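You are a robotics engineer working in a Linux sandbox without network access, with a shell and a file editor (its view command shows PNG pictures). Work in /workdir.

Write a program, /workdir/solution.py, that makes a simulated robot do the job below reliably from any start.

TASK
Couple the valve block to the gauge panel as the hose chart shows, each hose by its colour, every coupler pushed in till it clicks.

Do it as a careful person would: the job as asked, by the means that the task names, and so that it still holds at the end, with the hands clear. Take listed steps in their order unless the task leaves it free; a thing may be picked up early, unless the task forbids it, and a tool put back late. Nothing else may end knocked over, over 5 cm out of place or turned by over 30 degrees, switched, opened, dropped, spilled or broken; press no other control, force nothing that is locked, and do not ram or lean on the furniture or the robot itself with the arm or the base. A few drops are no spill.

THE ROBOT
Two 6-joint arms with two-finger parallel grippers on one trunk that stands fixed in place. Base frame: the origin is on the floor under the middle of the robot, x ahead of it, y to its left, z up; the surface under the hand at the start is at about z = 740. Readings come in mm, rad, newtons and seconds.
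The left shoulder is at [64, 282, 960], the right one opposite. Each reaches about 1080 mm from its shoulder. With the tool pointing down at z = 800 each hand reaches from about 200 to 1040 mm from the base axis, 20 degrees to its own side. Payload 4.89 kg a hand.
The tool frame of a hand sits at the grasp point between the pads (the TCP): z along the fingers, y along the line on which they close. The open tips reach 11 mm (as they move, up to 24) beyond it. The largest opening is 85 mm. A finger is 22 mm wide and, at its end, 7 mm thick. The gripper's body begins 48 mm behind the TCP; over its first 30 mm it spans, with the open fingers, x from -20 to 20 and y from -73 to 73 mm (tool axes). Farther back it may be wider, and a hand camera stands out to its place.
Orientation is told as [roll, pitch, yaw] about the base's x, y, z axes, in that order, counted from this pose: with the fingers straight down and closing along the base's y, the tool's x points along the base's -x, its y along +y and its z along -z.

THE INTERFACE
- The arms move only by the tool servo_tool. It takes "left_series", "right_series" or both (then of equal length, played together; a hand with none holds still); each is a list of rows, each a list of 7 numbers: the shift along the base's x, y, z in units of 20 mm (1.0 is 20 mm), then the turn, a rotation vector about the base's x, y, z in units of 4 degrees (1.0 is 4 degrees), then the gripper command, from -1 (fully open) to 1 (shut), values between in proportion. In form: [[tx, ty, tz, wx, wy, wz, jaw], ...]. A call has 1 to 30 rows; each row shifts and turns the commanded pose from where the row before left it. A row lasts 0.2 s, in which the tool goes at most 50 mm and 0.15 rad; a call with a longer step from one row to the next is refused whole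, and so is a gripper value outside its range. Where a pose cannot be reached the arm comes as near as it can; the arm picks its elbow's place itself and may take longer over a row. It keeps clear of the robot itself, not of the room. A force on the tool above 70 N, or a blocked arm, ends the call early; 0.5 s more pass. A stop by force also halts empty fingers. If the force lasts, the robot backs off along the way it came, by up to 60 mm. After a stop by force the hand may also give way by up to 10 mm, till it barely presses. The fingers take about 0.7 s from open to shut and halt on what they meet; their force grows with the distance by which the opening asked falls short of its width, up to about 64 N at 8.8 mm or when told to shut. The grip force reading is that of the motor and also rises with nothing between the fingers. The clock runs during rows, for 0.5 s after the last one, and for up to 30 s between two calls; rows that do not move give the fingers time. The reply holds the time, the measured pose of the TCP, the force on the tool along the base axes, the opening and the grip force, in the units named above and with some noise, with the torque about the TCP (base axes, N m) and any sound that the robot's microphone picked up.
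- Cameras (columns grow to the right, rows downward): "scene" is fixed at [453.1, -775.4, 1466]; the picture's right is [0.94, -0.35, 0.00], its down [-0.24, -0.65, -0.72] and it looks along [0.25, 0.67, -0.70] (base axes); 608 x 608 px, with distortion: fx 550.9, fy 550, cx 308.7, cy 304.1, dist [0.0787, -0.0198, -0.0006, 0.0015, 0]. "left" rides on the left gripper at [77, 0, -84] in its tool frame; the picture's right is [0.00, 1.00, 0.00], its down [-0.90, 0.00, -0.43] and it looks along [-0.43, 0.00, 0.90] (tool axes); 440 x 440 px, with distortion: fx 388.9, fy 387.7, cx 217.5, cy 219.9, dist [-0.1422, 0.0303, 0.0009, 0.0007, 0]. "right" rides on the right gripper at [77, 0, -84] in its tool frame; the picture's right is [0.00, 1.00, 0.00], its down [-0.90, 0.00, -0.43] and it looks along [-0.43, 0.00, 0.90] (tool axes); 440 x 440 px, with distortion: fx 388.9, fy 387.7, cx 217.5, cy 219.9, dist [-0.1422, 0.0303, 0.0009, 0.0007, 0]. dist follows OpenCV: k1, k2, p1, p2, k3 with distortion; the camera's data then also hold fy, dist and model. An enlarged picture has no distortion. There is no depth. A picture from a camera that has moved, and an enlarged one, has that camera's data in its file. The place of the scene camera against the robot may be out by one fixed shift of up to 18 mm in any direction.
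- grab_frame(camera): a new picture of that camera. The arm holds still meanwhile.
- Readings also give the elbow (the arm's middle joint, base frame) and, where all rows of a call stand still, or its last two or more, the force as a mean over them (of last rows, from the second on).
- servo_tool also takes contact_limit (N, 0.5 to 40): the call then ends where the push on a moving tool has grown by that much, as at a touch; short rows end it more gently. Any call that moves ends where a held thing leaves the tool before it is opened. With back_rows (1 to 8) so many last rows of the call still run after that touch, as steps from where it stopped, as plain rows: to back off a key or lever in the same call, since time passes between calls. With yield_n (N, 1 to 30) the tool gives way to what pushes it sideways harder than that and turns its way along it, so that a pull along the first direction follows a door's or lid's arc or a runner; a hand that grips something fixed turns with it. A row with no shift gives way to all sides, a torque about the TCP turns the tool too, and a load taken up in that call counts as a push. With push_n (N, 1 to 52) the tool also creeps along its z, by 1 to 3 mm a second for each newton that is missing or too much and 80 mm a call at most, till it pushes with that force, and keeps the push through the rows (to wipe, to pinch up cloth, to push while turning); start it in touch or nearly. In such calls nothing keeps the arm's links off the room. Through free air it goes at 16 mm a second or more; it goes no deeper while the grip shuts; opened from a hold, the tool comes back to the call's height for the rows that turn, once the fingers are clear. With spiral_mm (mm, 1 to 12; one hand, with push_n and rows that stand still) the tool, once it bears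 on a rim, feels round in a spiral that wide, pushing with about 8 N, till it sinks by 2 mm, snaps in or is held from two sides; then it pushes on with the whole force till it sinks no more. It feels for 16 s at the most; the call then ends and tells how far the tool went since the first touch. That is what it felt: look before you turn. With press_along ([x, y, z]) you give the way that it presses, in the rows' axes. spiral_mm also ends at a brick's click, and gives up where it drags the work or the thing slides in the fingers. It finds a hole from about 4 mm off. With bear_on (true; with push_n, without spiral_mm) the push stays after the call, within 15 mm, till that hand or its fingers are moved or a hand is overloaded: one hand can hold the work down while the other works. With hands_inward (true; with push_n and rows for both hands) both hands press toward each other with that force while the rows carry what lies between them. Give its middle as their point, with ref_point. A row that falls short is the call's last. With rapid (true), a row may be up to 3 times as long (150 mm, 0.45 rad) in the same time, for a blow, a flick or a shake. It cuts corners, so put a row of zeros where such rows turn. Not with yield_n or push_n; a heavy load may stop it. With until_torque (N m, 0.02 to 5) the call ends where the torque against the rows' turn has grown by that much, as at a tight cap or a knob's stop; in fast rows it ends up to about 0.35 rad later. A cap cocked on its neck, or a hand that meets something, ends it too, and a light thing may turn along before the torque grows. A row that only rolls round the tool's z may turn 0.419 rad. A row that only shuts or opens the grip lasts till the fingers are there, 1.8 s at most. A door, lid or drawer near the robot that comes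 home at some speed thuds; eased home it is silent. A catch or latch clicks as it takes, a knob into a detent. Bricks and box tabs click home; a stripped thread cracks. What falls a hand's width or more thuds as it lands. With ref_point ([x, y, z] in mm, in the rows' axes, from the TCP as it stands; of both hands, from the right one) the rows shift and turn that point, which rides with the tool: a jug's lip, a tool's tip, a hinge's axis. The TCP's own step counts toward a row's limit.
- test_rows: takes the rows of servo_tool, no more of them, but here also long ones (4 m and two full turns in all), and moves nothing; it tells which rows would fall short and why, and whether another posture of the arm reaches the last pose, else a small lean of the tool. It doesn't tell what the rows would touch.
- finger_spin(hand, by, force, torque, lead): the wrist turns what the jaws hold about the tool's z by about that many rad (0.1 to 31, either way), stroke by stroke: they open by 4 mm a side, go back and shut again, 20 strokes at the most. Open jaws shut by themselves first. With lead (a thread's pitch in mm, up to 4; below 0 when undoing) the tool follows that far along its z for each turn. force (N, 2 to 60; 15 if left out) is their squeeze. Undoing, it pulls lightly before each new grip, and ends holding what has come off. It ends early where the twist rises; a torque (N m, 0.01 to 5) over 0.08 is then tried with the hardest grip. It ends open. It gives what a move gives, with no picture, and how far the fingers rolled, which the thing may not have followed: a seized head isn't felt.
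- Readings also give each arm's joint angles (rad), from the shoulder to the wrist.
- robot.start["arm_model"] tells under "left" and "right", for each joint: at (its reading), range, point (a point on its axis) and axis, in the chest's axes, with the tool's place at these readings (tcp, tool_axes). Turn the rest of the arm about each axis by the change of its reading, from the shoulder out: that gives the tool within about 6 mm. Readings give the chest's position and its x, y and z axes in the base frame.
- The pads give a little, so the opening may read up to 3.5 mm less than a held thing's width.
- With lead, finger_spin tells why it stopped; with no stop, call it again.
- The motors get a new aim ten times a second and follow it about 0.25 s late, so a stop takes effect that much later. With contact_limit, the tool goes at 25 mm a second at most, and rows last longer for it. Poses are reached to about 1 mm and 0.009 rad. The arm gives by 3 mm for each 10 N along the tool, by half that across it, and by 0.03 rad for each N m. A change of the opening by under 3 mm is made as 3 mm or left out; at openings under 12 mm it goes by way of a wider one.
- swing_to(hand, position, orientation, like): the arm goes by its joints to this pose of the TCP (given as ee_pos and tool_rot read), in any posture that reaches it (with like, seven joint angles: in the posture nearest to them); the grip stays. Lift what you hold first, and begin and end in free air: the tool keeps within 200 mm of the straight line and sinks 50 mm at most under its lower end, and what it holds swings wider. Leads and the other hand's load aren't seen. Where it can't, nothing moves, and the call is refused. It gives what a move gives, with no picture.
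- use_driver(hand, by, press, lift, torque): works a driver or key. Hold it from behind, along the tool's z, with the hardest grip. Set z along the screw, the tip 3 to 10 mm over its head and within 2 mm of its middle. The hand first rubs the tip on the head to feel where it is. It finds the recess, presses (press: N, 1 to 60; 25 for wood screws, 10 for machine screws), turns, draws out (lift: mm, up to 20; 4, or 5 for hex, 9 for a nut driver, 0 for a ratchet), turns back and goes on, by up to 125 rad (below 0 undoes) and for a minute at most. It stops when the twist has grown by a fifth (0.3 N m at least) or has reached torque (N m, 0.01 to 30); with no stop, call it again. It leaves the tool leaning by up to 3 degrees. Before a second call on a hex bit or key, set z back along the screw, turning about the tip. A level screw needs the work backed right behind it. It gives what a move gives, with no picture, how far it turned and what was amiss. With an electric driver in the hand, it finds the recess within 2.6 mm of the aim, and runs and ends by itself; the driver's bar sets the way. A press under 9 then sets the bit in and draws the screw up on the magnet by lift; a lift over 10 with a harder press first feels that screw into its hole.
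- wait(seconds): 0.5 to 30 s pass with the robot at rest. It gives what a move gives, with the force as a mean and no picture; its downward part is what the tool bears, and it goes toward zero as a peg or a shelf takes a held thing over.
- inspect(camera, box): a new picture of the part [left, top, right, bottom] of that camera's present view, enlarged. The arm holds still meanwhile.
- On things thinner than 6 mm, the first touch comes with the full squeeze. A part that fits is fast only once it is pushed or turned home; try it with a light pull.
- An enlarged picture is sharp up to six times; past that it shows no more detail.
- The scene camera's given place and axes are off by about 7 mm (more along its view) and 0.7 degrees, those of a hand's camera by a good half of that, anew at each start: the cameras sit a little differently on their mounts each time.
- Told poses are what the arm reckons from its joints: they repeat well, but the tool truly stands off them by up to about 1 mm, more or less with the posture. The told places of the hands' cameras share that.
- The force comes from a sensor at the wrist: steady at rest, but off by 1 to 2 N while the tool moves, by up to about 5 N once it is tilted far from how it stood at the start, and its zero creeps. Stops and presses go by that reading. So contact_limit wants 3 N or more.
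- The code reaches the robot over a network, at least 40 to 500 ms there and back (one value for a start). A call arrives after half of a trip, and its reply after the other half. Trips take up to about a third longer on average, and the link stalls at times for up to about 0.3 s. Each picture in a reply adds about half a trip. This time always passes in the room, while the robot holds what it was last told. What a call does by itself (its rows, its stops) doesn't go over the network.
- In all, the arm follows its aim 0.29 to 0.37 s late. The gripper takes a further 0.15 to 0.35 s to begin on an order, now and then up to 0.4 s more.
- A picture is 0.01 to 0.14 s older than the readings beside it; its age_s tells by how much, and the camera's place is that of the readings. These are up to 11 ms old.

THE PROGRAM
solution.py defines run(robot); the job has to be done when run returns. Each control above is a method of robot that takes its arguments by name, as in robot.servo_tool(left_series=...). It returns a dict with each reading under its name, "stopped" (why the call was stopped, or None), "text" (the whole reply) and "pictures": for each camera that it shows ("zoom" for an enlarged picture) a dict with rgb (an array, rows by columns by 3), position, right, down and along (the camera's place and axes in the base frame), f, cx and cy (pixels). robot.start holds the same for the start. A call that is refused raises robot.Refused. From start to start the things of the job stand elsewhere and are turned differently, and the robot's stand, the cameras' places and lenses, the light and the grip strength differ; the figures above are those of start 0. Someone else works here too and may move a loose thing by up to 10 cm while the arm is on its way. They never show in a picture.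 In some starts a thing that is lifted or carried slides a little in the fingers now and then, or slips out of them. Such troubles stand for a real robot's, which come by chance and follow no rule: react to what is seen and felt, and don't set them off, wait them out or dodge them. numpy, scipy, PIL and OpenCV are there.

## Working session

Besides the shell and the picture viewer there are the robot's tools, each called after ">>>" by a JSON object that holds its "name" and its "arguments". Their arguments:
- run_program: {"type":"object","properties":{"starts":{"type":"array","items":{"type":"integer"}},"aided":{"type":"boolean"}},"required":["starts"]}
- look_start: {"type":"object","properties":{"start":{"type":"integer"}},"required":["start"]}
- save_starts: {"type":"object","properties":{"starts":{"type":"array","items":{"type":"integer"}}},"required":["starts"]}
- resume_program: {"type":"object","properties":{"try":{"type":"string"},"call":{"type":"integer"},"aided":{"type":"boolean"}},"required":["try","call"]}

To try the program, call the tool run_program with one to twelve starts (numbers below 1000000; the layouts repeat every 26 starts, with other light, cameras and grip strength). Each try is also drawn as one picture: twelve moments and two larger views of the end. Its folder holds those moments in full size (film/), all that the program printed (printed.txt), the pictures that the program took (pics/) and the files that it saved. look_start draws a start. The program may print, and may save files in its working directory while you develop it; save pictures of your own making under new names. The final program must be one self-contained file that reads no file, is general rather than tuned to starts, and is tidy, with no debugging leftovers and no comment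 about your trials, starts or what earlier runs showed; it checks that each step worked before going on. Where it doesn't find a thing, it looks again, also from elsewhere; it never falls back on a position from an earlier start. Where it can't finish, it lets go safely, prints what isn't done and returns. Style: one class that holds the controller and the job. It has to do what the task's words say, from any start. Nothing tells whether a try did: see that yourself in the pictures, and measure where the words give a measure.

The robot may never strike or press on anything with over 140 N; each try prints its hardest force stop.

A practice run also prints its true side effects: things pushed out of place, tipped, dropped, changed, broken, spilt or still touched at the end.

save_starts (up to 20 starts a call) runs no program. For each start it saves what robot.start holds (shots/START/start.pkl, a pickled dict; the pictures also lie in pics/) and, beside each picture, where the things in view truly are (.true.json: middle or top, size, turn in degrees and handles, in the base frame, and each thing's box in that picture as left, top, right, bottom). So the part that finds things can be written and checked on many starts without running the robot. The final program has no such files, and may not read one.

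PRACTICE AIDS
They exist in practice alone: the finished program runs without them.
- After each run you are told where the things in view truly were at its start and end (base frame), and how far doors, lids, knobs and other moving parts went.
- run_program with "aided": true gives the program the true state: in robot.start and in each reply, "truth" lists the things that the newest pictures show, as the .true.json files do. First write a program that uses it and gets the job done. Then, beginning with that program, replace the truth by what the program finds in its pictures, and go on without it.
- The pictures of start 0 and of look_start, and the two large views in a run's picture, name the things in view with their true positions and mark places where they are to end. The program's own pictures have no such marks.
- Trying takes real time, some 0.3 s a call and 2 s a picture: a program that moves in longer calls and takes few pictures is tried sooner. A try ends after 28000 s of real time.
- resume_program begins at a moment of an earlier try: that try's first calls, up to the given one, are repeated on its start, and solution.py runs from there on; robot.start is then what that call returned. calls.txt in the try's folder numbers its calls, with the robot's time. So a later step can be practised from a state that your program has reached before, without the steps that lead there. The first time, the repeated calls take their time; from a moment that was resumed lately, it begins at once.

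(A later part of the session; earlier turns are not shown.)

View /workdir/v/m0.png

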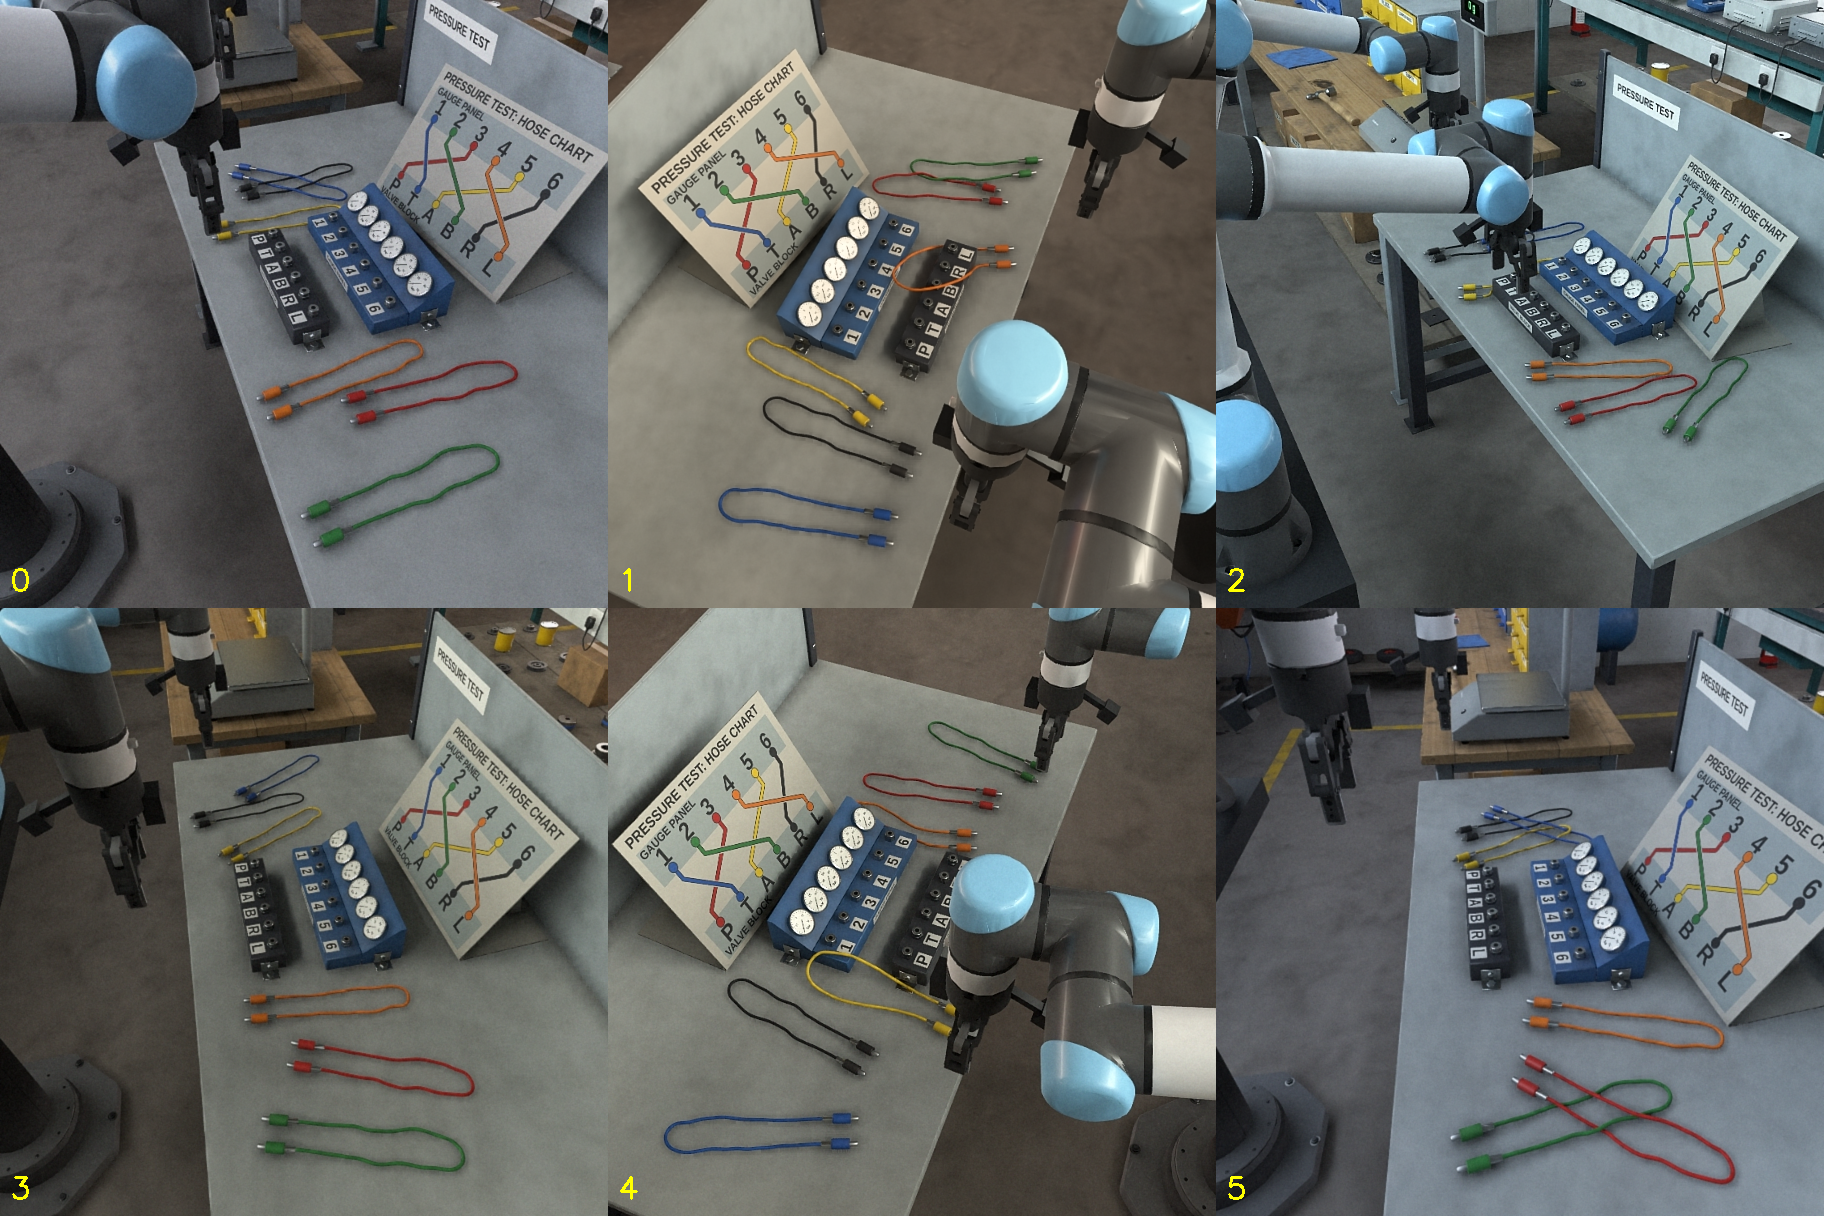

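View /workdir/v/m1.png

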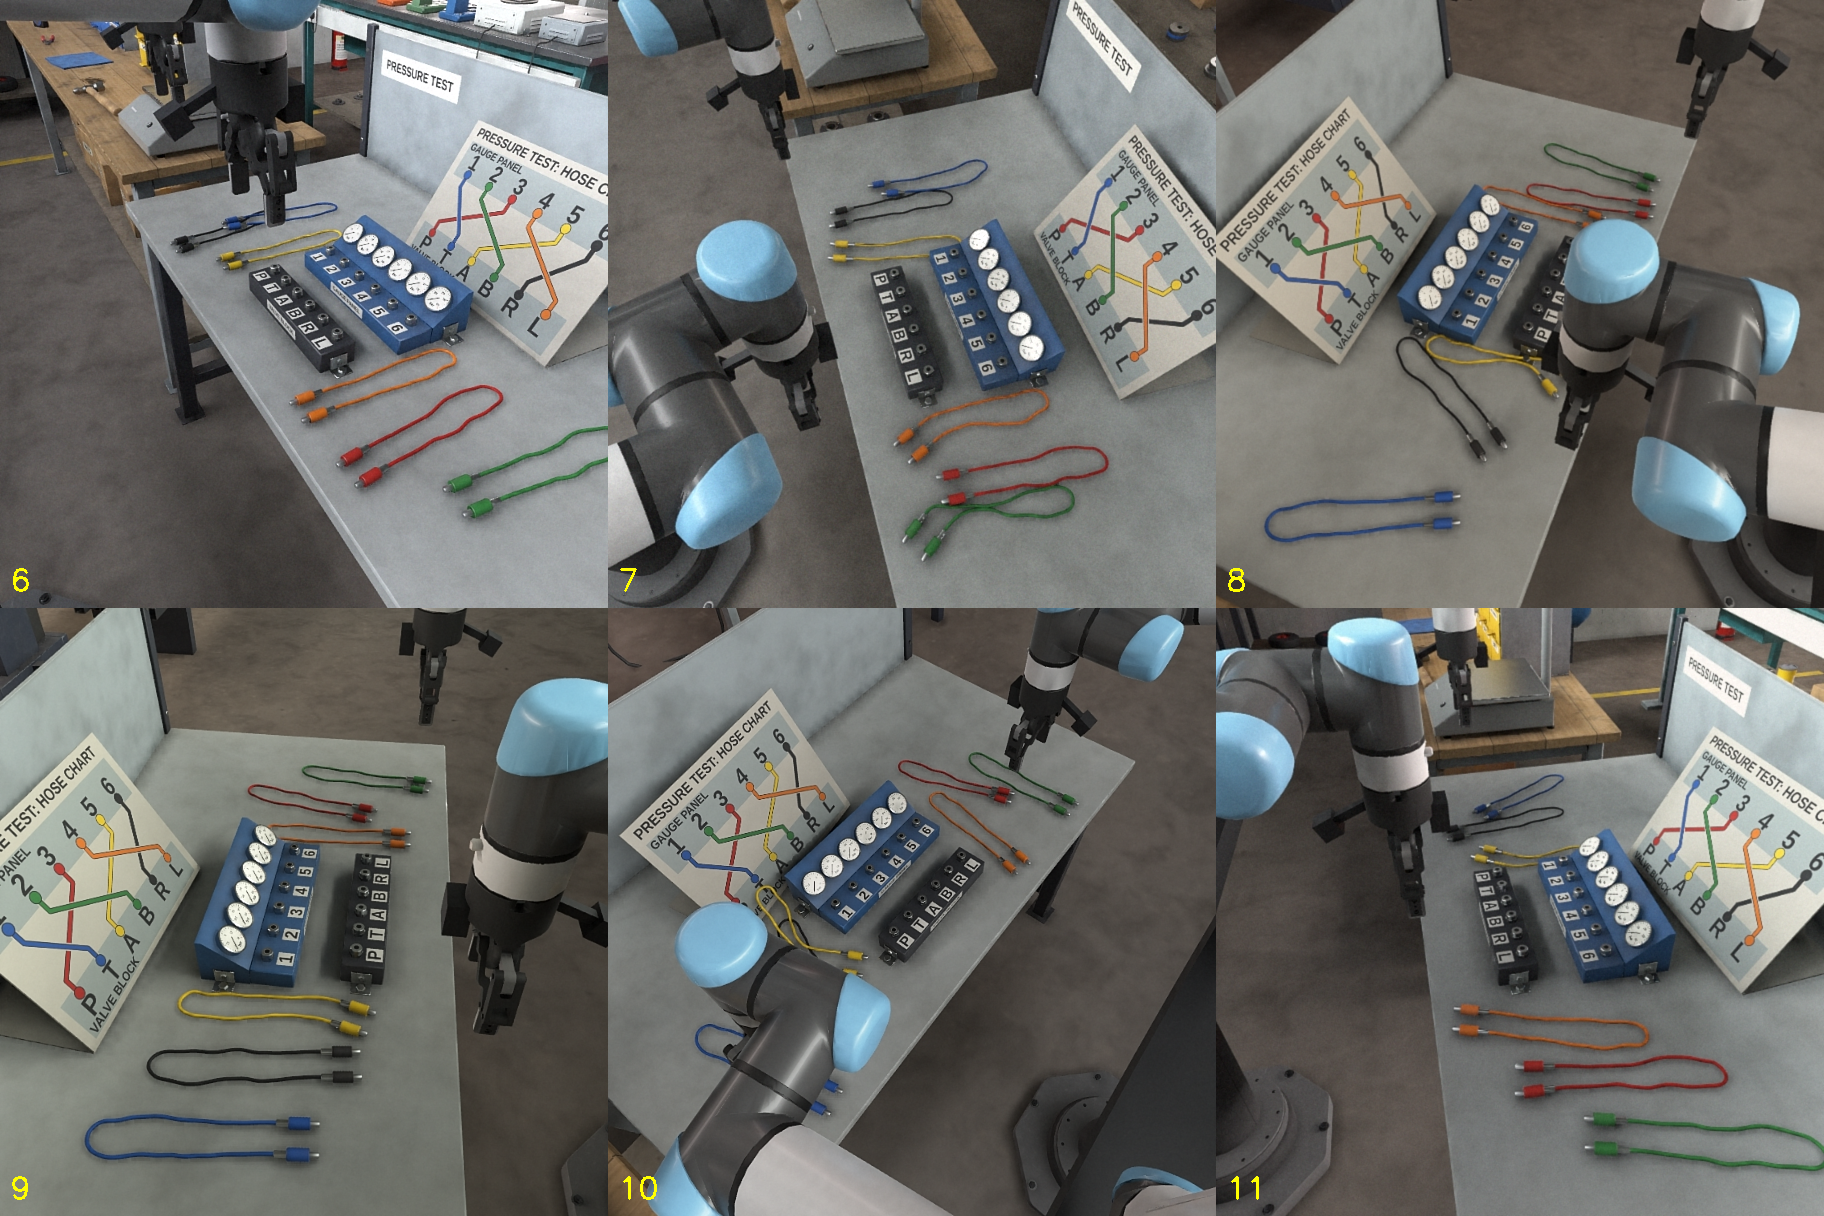

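View /workdir/v/m2.png

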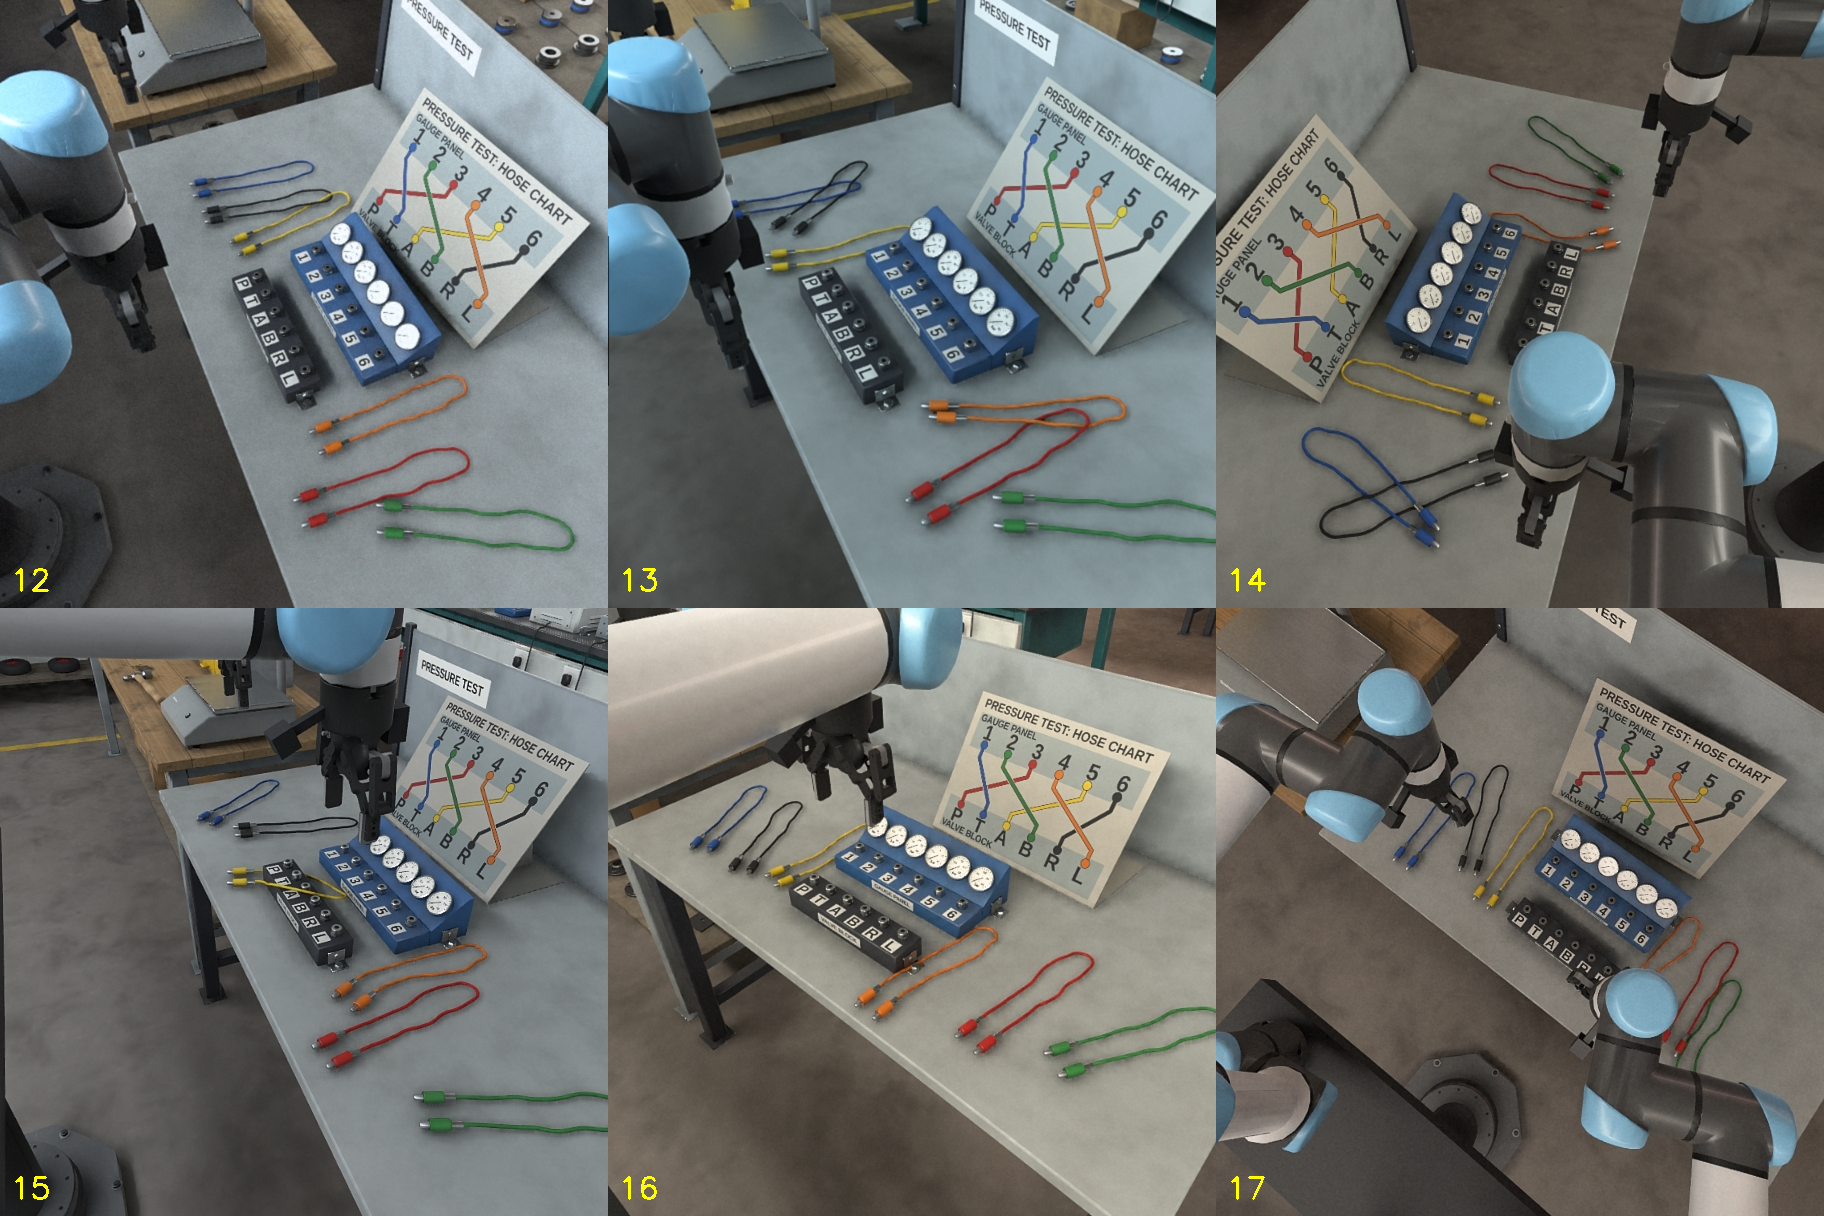

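View /workdir/v/m3.png

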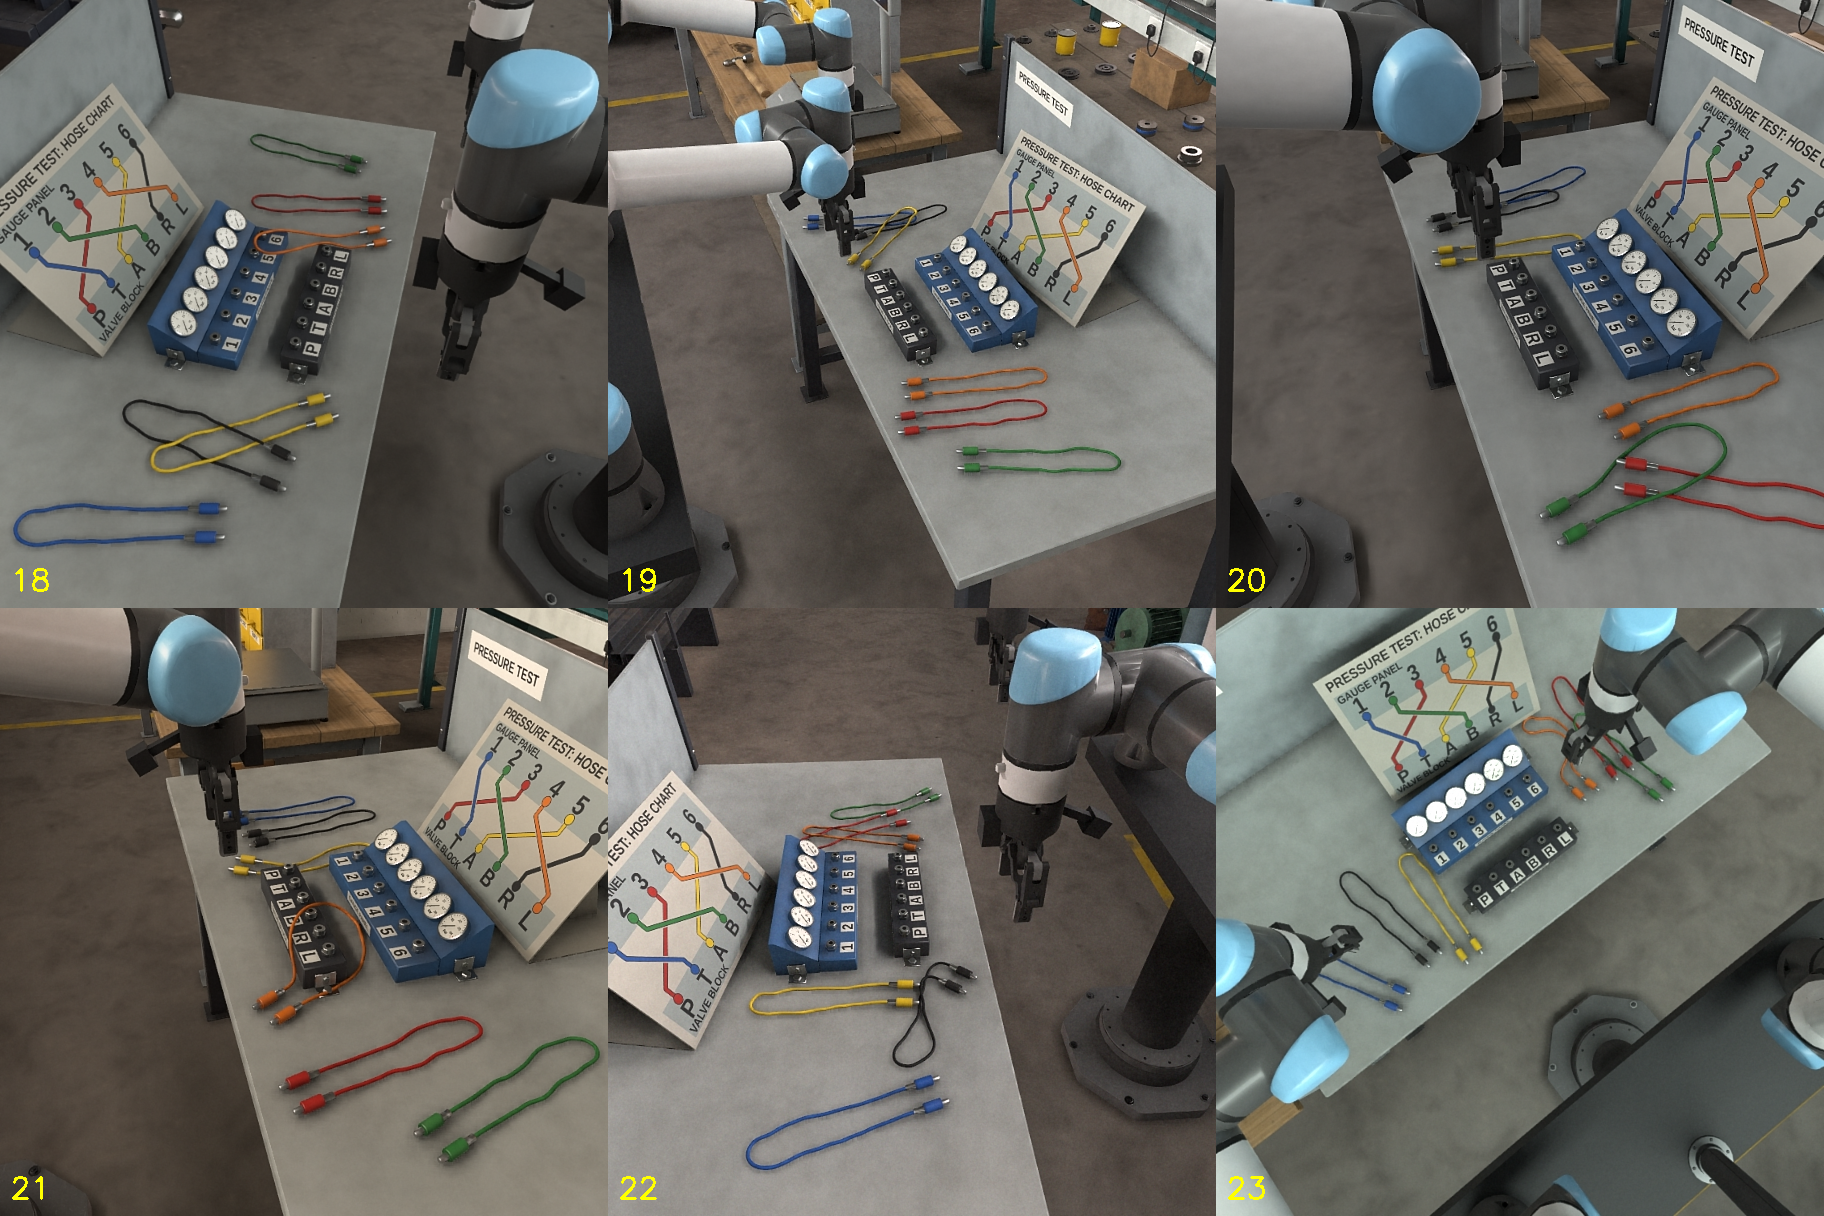

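```bash
cd /workdir; cat > base.py <<'E'
import time, pickle
import numpy as np, cv2
from scipy.spatial.transform import Rotation as Rot
R0=np.diag([-1.,1,-1])
def rot(axis,deg): return Rot.from_euler(axis,deg,degrees=True).as_matrix()
class B:
    def __init__(s,robot):
        s.r=robot; s.st=dict(robot.start); s.jaw={'left':-1.,'right':-1.}; s.n=0
    def upd(s,rep):
        for k,v in rep.items():
            if k not in('pictures',): s.st[k]=v
        return rep
    def pose(s,h):
        return np.array(s.st[h+'_ee_pos'],float), Rot.from_euler('xyz',s.st[h+'_tool_rot']).as_matrix()@R0
    def rows(s,h,p,R,step=40,ang=0.13,jaw=None):
        p0,Ra=s.pose(h)
        if R is None: R=Ra
        d=np.array(p,float)-p0; w=Rot.from_matrix(R@Ra.T).as_rotvec()
        n=int(max(1,np.ceil(max(np.linalg.norm(d)/step,np.linalg.norm(w)/ang))))
        if jaw is not None: s.jaw[h]=jaw
        return [[*map(float,d/n/20),*map(float,np.degrees(w)/n/4),s.jaw[h]]]*n
    def move(s,h,p,R=None,step=40,ang=0.13,jaw=None,still=0,**kw):
        rows=s.rows(h,p,R,step,ang,jaw)+[[0,0,0,0,0,0,s.jaw[h]]]*still
        while rows:
            rep=s.upd(s.r.servo_tool(**{h+'_series':rows[:30]},**kw)); rows=rows[30:]
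            if rep['stopped']: print('STOP',rep['stopped']); break
        q,Q=s.pose(h)
        print(f"t={s.st['time_s']:.1f} {h} err",np.round(q-p,1), None if R is None else np.round(np.degrees(Rot.from_matrix(Q@R.T).as_rotvec()),2),'F',s.st[h+'_ft_force'],'M',s.st[h+'_moment'],'w',s.st[h+'_width'],s.st[h+'_grasp_force'])
        return rep
    def grip(s,h,width):
        s.jaw[h]=float(np.clip(1-2*width/85,-1,1))
        rep=s.upd(s.r.servo_tool(**{h+'_series':[[0,0,0,0,0,0,s.jaw[h]]]}))
        print('grip',width,s.st[h+'_width'],s.st[h+'_grasp_force'],s.st[h+'_ft_force'])
        return rep
    def pic(s,cam,box=None):
        rep=s.upd(s.r.grab_frame(camera=cam) if box is None else s.r.inspect(camera=cam,box=list(box)))
        p=rep['pictures'][cam if box is None else 'zoom']
        pickle.dump((p,dict(s.st),cam),open(f'p{s.n:03d}.pkl','wb')); s.n+=1
        return p
E
cat > ex1.py <<'E'
def run(robot):
    b=B(robot)
    t=time.time()
    rep=b.move('right',[640,-60,950],R0); print(rep['text'], rep.keys(), list(rep['pictures']), time.time()-t)
    t=time.time(); b.pic('right'); print(time.time()-t)
    b.move('right',[680,-20,900],R0); b.pic('right')
    p=b.pic('right',[110,110,330,330]); print({k:v for k,v in p.items() if k!='rgb'},p['rgb'].shape)
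    b.move('right',[680,-20,850],R0); b.pic('right')
    b.move('right',[600,-20,850],rot('y',-30)@R0); b.pic('right')
    b.pic('right',[140,100,300,260])
    b.move('right',[700,-20,1000],rot('y',-20)@R0); b.pic('right')
    b.move('right',[590,-275,900],R0); 
    b.move('right',[590,-275,800],R0); b.pic('right')
    b.pic('right',[120,120,320,320])
    b.pic('scene',[220,180,480,380])
    print(robot.test_rows(right_series=[[0,0,0,0,15,0,-1]])['text'])
E
cat base.py ex1.py > solution.py
```

```text
(no output)
```

>>> {"name": "run_program", "arguments": {"starts": [0], "aided": true}}

```text
start 0: the program ran to its end; ended at 19 s after 18 calls; force stops 0; side effects: none; picture: runs/004_start0/film.png
truly, at the start (base frame, mm): red test hose middle [862.0, -336.0, 743.0]; red coupler middle [711.0, -310.0, 748.0], turned -92.0 degrees; red coupler middle [710.0, -350.0, 748.0], turned -92.0 degrees; blue test hose middle [831.0, 292.0, 745.0]; blue coupler middle [730.0, 408.0, 748.0], turned -126.0 degrees; blue coupler middle [705.0, 377.0, 748.0], turned -132.0 degrees; yellow test hose middle [770.0, 177.0, 743.0]; yellow coupler middle [619.0, 203.0, 748.0], turned -92.0 degrees; yellow coupler middle [616.0, 163.0, 748.0], turned -92.0 degrees; green test hose middle [743.0, -470.0, 743.0]; green coupler middle [590.0, -459.0, 748.0], turned -86.0 degrees; green coupler middle [592.0, -499.0, 748.0], turned -86.0 degrees; black test hose middle [861.0, 318.0, 745.0]; black coupler middle [708.0, 322.0, 748.0], turned -86.0 degrees; black coupler middle [714.0, 284.0, 748.0], turned -90.0 degrees; orange test hose middle [740.0, -259.0, 743.0]
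truly, at the end (base frame, mm): red test hose middle [862.0, -336.0, 743.0]; red coupler middle [711.0, -310.0, 748.0], turned -92.0 degrees; red coupler middle [710.0, -350.0, 748.0], turned -92.0 degrees; blue test hose middle [831.0, 292.0, 745.0]; blue coupler middle [730.0, 408.0, 748.0], turned -126.0 degrees; blue coupler middle [705.0, 377.0, 748.0], turned -132.0 degrees; yellow test hose middle [770.0, 177.0, 743.0]; yellow coupler middle [619.0, 203.0, 748.0], turned -92.0 degrees; yellow coupler middle [616.0, 163.0, 748.0], turned -92.0 degrees; green test hose middle [743.0, -470.0, 743.0]; green coupler middle [590.0, -459.0, 748.0], turned -86.0 degrees; green coupler middle [592.0, -499.0, 748.0], turned -86.0 degrees; black test hose middle [861.0, 318.0, 745.0]; black coupler middle [708.0, 322.0, 748.0], turned -86.0 degrees; black coupler middle [714.0, 284.0, 748.0], turned -90.0 degrees; orange test hose middle [740.0, -259.0, 743.0]
t=1.9 right err [ 0.2  0.4 -0.4] [-0.11  0.11  0.  ] F [0.0, 0.9, -1.4] M [-0.13, -0.02, 0.0] w 85.3 0.1
time_s: 1.9
left_ee_pos: [677.5, 303.5, 1039.9]
left_tool_rot: [0.002, 0.0, -0.005]
left_ft_force: [0.4, -0.1, 0.2]
left_moment: [0.0, 0.06, 0.0]
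left_width: 85.3
left_grasp_force: 0.1
left_joint angles: [-0.026, 0.312, 0.0, 1.471, 1.784, 1.573, -0.031]
left_elbow: [191.0, 417.1, 1364.0]
right_ee_pos: [640.2, -59.6, 949.6]
right_tool_rot: [-0.002, 0.002, 0.0]
right_ft_force: [0.0, 0.9, -1.4]
right_moment: [-0.13, -0.02, 0.0]
right_width: 85.3
right_grasp_force: 0.1
right_joint angles: [0.358, 0.501, 0.0, 1.436, 1.936, 1.573, 0.36]
right_elbow: [249.1, -341.9, 1333.0]
right joints allow a turn about the tool's z of: [2.618, -3.316]
chest position: [0.0, 0.2, 960.2]
chest axes: [[1.0, 0.0001, 0.0001], [-0.0001, 1.0, 0.0], [-0.0001, 0.0, 1.0]] dict_keys(['stopped', 'text', 'time_s', 'left_ee_pos', 'left_tool_rot', 'left_ft_force', 'left_moment', 'left_width', 'left_grasp_force', 'left_joint angles', 'left_elbow', 'right_ee_pos', 'right_tool_rot', 'right_ft_force', 'right_moment', 'right_width', 'right_grasp_force', 'right_joint angles', 'right_elbow', "right joints allow a turn about the tool's z of", 'chest position', 'chest axes', 'truth', 'pictures']) [] 1.1919968128204346
0.8086729049682617
t=3.9 right err [-0.2 -0.8  0.5] [-0.11  0.    0.  ] F [0.1, 0.5, -0.7] M [-0.06, -0.01, -0.01] w 85.3 0.0
{'position': array([603.5, -19.9, 984.4]), 'right': array([-1.e-03,  1.e+00, -1.e-04]), 'down': array([0.9025, 0.001 , 0.4307]), 'along': array([ 4.307e-01,  3.000e-04, -9.025e-01]), 'f': 757.6, 'cx': 215.0, 'cy': 219.9, 'age_s': 0.127} (440, 440, 3)
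t=6.5 right err [ 0.  -0.1  0. ] [0. 0. 0.] F [-0.1, -0.1, -1.1] M [0.03, -0.04, 0.01] w 85.3 0.1
t=9.1 right err [ 0.1  0.1 -0.1] [ 0.35 -0.31  0.2 ] F [-0.1, -1.0, -2.9] M [0.1, -0.28, 0.06] w 85.3 0.0
t=12.3 right err [-0.5 -0.1  0.2] [-0.11  0.29  0.13] F [-0.6, -0.3, -2.0] M [0.02, -0.23, 0.0] w 85.3 0.1
t=15.5 right err [ 0.3 -0.2  0.5] [ 0.11 -0.4  -0.4 ] F [-0.1, 0.5, -1.3] M [-0.08, -0.01, -0.02] w 85.3 0.0
t=17.1 right err [ 0.2  0.7 -0.8] [0.11 0.17 0.11] F [-0.7, 0.7, -0.6] M [-0.08, -0.11, -0.02] w 85.3 0.1
every row is in reach
```

```bash
cd /workdir; ls -R runs/004_start0; cat runs/004_start0/calls.txt | head -30; cat > mo.py <<'E'
import sys, cv2, numpy as np
# usage: mo.py out cols size files...
out,cols,size=sys.argv[1],int(sys.argv[2]),int(sys.argv[3])
ims=[]
for f in sys.argv[4:]:
    im=cv2.imread(f); h,w=im.shape[:2]; k=size/max(h,w)
    im=cv2.resize(im,None,fx=k,fy=k,interpolation=cv2.INTER_AREA if k<1 else cv2.INTER_CUBIC)
    c=np.zeros((size,size,3),np.uint8); c[:im.shape[0],:im.shape[1]]=im[:size,:size]
    cv2.putText(c,f.split('/')[-1][:-4],(4,14),0,0.45,(0,255,255),1); ims.append(c)
while len(ims)%cols: ims.append(np.zeros_like(ims[0]))
cv2.imwrite(out,np.vstack([np.hstack(ims[i:i+cols]) for i in range(0,len(ims),cols)]))
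E
python3 mo.py v/a.png 4 440 $(ls runs/004_start0/pics/*.png | grep -v 000_)
```

```text
runs/004_start0:
calls.txt
film
film.png
p000.pkl
p001.pkl
p002.pkl
p003.pkl
p004.pkl
p005.pkl
p006.pkl
p007.pkl
p008.pkl
p009.pkl
pics
printed.txt
solution.py

runs/004_start0/film:
00_0s.png
01_0s.png
02_6s.png
03_6s.png
04_6s.png
05_12s.png
06_12s.png
07_17s.png
08_17s.png
09_17s.png
10_19s.png
11_19s.png

runs/004_start0/pics:
000_left.json
000_left.png
000_right.json
000_right.png
000_scene.json
000_scene.png
002_right.json
002_right.png
004_right.json
004_right.png
005_zoom.json
005_zoom.png
008_right.json
008_right.png
010_right.json
010_right.png
011_zoom.json
011_zoom.png
014_right.json
014_right.png
017_right.json
017_right.png
019_zoom.json
019_zoom.png
020_zoom.json
020_zoom.png
1 1.9 s servo_tool
2 2.3 s grab_frame
3 3.9 s servo_tool
4 4.3 s grab_frame
5 4.9 s inspect
6 6.5 s servo_tool
7 6.9 s grab_frame
8 9.1 s servo_tool
9 9.5 s grab_frame
10 10.1 s inspect
11 12.3 s servo_tool
12 12.7 s grab_frame
13 15.5 s servo_tool
14 17.1 s servo_tool
15 17.5 s grab_frame
16 18.1 s inspect
17 18.6 s inspect
18 19.2 s test_rows
```

View /workdir/v/a.png

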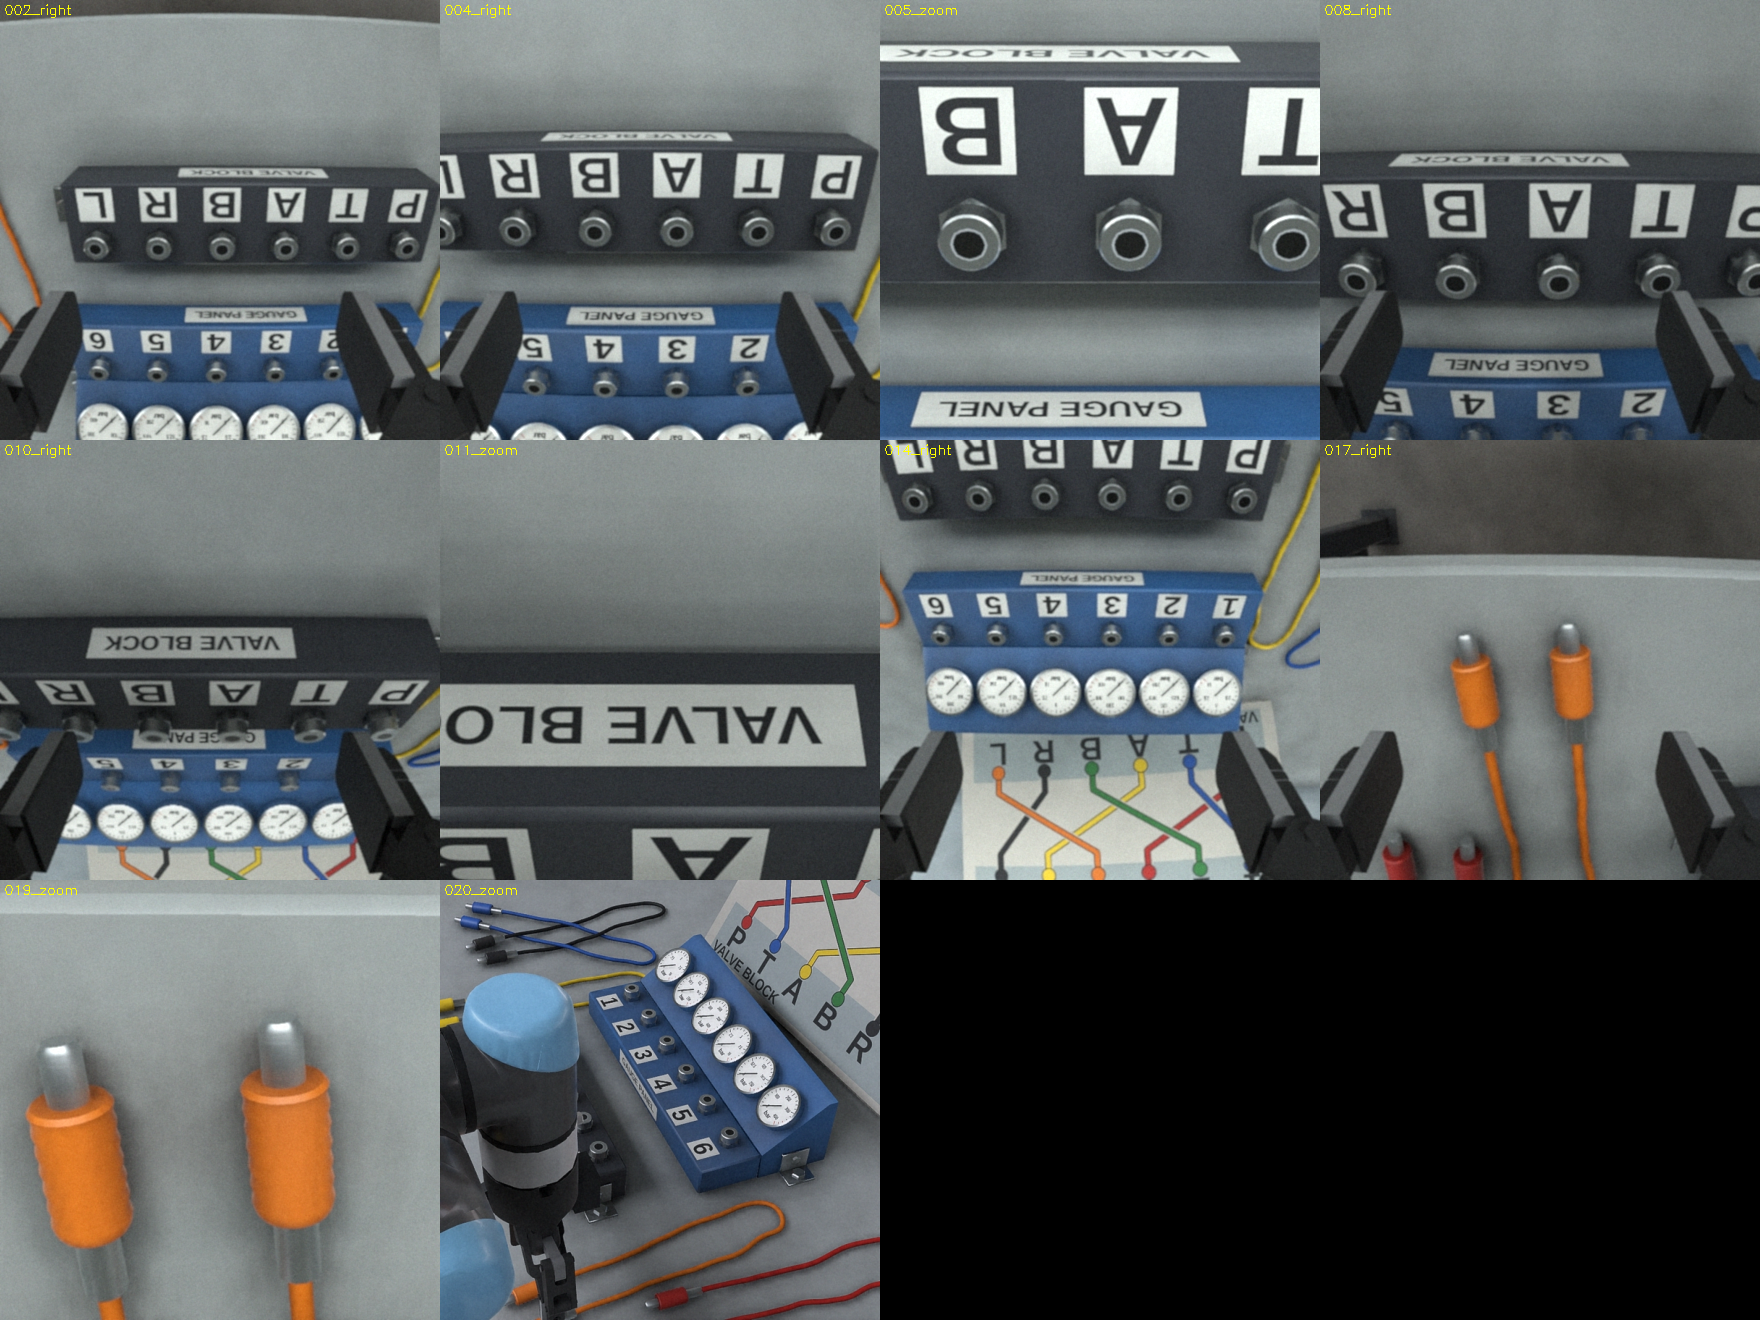

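```bash
cd /workdir; cat > cam.py <<'E'
import numpy as np, cv2, pickle
def KD(p):
    K=np.array([[p['f'],0,p['cx']],[0,p.get('fy',p['f']),p['cy']],[0,0,1.]])
    return K,np.array(p.get('dist',np.zeros(5)),float)
def axes(p): return np.array([p['right'],p['down'],p['along']],float)
def rays(p,uv):
    K,D=KD(p); uv=np.asarray(uv,float).reshape(-1,1,2)
    n=cv2.undistortPointsIter(uv,K,D,None,None,(3,30,1e-9)).reshape(-1,2)
    d=np.c_[n,np.ones(len(n))]@axes(p); return d/np.linalg.norm(d,axis=1)[:,None]
def proj(p,X):
    K,D=KD(p); c=(np.asarray(X,float).reshape(-1,3)-p['position'])@axes(p).T
    return cv2.projectPoints(c,np.zeros(3),np.zeros(3),K,D)[0].reshape(-1,2)
def tri(obs):
    A=np.zeros((3,3)); b=np.zeros(3)
    for p,uv in obs:
        d=rays(p,uv)[0]; M=np.eye(3)-np.outer(d,d); A+=M; b+=M@p['position']
    X=np.linalg.solve(A,b); return X,[np.round(proj(p,X)[0]-uv,1) for p,uv in obs]
def onz(p,uv,z):
    d=rays(p,uv); return p['position']+d*((z-p['position'][2])/d[:,2])[:,None]
def ortho(p,x0,x1,y0,y1,z,k):
    xs=np.arange(x1,x0,-1/k); ys=np.arange(y1,y0,-1/k)
    X,Y=np.meshgrid(xs,ys,indexing='ij'); uv=proj(p,np.c_[X.ravel(),Y.ravel(),np.full(X.size,z)]).reshape(*X.shape,2).astype(np.float32)
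    return cv2.remap(p['rgb'],uv[...,0],uv[...,1],cv2.INTER_CUBIC)
E
cat > t.py <<'E'
from cam import *
P=[pickle.load(open(f'runs/004_start0/p{i:03d}.pkl','rb'))[0] for i in range(10)]
def hole(p,u,v,r=4):
    g=p['rgb'].mean(2); 
    for _ in range(4):
        Y,X=np.mgrid[:440,:440]; m=(X-u)**2+(Y-v)**2<(r*1.5)**2
        t=(g[m].min()+np.percentile(g[m],80))/2; w=np.clip(t-g,0,None)*m
        u,v=(w*X).sum()/w.sum(),(w*Y).sum()/w.sum()
    return np.array([u,v])
V={'R':[(0,158,249,6),(1,73,232,8),(3,34,279,8)],'B':[(0,222,249,6),(1,154,233,8),(3,135,283,8),(2,88,244,15)],'A':[(0,286,248,6),(1,236,233,8),(3,239,284,8),(2,249,244,15),(6,232,58,5)],'T':[(0,347,247,6),(1,317,233,8),(3,341,284,8),(6,299,59,5)],'P':[(0,406,246,6),(1,395,232,8),(6,364,61,5)],'L':[(0,95,248,6),(6,35,61,5)],
'5':[(0,156,372,4),(1,94,384,5),(6,116,198,4)],'4':[(0,216,374,4),(1,164,388,5),(6,173,198,4)],'3':[(0,276,373,4),(1,236,388,5),(6,231,198,4)],'2':[(0,334,371,4),(1,307,386,5),(6,289,198,4)]}
for k,l in V.items():
    X,e=tri([(P[i],hole(P[i],u,v,r)) for i,u,v,r in l]); print(k,np.round(X,1),e)
def corners(p,pts):
    g=p['rgb'].mean(2).astype(np.float32)
    return cv2.cornerSubPix(g,np.array(pts,np.float32).reshape(-1,1,2),(3,3),(-1,-1),(3,30,1e-3)).reshape(-1,2)
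a=corners(P[0],[(267,188),(305,188),(302,223),(266,223)]); b=corners(P[1],[(213,153),(261,153),(260,198),(214,198)]); c=corners(P[3],[(209,184),(271,184),(269,238),(210,238)])
for i in range(4): print('A',*[np.round(x,1) for x in tri([(P[0],a[i]),(P[1],b[i]),(P[3],c[i])])])
a=corners(P[0],[(261,331),(293,331),(291,353),(261,353)]); b=corners(P[1],[(218,336),(257,336),(255,362),(218,362)]); c=corners(P[6],[(217,153),(248,154),(246,177),(217,177)])
for i in range(4): print('3',*[np.round(x,1) for x in tri([(P[0],a[i]),(P[1],b[i]),(P[6],c[i])])])
print(onz(P[8],[(401-0,141),(401,195),(413,345),(420,402),(361,205),(448-10,205),(379,170),(424,170),(395,380),(442-3,380),(410,420),(433,420)],748).round(1))
E
python3 t.py
```

```text
R [ 704.1 -102.8  790.5] [array([0.3, 0.5]), array([-1. , -0.2]), array([ 0.7, -0.7])]
B [704.3 -56.3 790. ] [array([0.3, 0.5]), array([-1. , -0.2]), array([ 0.4, -0.8]), array([0.5, 0.5])]
A [706.1  -9.5 787.1] [array([0.1, 0.7]), array([-0.8,  0.2]), array([-0.2, -1.2]), array([0.6, 1.4]), array([ 0.4, -0.7])]
T [706.   37.6 787.7] [array([0.6, 0.9]), array([-0.7,  0.5]), array([-1. , -1.1]), array([ 0.5, -0.7])]
P [708.4  86.8 782.6] [array([0.2, 0.4]), array([-1.1,  0.1]), array([ 0.7, -0.5])]
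L [ 705.7 -150.9  787.6] [array([-0.5,  0.5]), array([ 0.5, -0.5])]
5 [ 847.9 -116.8  778.4] [array([-0.4,  0.7]), array([-0.4, -0.4]), array([ 0.6, -0.3])]
4 [848.8 -61.4 777.5] [array([-0.3,  0.6]), array([-0.4, -0.3]), array([ 0.6, -0.3])]
3 [849.5  -5.7 776.7] [array([-0.3,  0.7]), array([-0.6, -0.3]), array([ 0.7, -0.4])]
2 [850.5  50.4 775.7] [array([-0.1,  0.7]), array([-0.7, -0.3]), array([ 0.6, -0.4])]
A [663.2 -22.7 771.5] [[ 0.1  0.2]
 [-0.5  0.3]
 [ 0.5 -0.7]]
A [663.6   4.7 770.4] [[ 0.   0.2]
 [-0.2  0.2]
 [ 0.2 -0.6]]
A [690.2   4.1 772.1] [[ 0.2  0.4]
 [-0.3  0.2]
 [-0.1 -0.8]]
A [689.7 -22.8 772.8] [[ 0.2  0.4]
 [-0.6  0.2]
 [ 0.3 -0.9]]
3 [807.3 -19.1 761.1] [[-0.3  0.6]
 [-0.5 -0.2]
 [ 0.7 -0.4]]
3 [808.    8.2 760.2] [[-0.4  0.5]
 [-0.2 -0.1]
 [ 0.5 -0.4]]
3 [833.    7.7 762.4] [[-0.2  0.6]
 [-0.4 -0.3]
 [ 0.5 -0.3]]
3 [834.5 -19.1 760.9] [[-0.3  0.5]
 [-0.3 -0.2]
 [ 0.5 -0.3]]
[[ 563.7 -242.   748. ]
 [ 573.9 -240.9  748. ]
 [ 605.6 -235.5  748. ]
 [ 619.2 -232.6  748. ]
 [ 575.8 -247.9  748. ]
 [ 575.8 -234.1  748. ]
 [ 569.1 -245.3  748. ]
 [ 569.1 -237.4  748. ]
 [ 613.9 -238.2  748. ]
 [ 613.8 -229.5  748. ]
 [ 623.7 -234.2  748. ]
 [ 623.7 -229.5  748. ]]
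```

```bash
cd /workdir; cat > ex2.py <<'E'
def look(b,h,target,dist,yaw,pitch,roll=0):
    R=rot('z',yaw)@rot('y',pitch)@rot('x',roll)@R0
    c=np.array(target,float)-dist*(R@np.array([-0.43,0,0.903]))
    b.move(h,c-R@np.array([77,0,-84.]),R,step=48,ang=0.145,still=2)
    b.pic(h)
def run(robot):
    b=B(robot); t=time.time()
    V=[([770,-40,770],330,0,10,0),([770,-40,770],330,40,25,0),([770,-40,770],330,-40,25,0),([770,-40,770],330,0,20,25),([770,-40,770],330,0,20,-25),([770,-40,770],320,0,-10,0),([770,-40,770],350,0,45,0),
      ([700,-110,780],210,0,10,0),([700,30,780],210,0,10,0),([830,-110,770],220,0,10,0),([830,30,770],220,0,10,0),([770,-40,770],330,80,25,0)]
    b.move('left',[600,450,1050],R0)
    for v in V: look(b,'right',*v)
    b.move('right',[550,-450,1050],R0)
    for v in V[:-1]+[([770,-40,770],330,-80,25,0)]: look(b,'left',*v)
    b.move('left',[600,450,1050],R0)
    print(time.time()-t)
E
cat base.py ex2.py > solution.py
```

```text
(no output)
```

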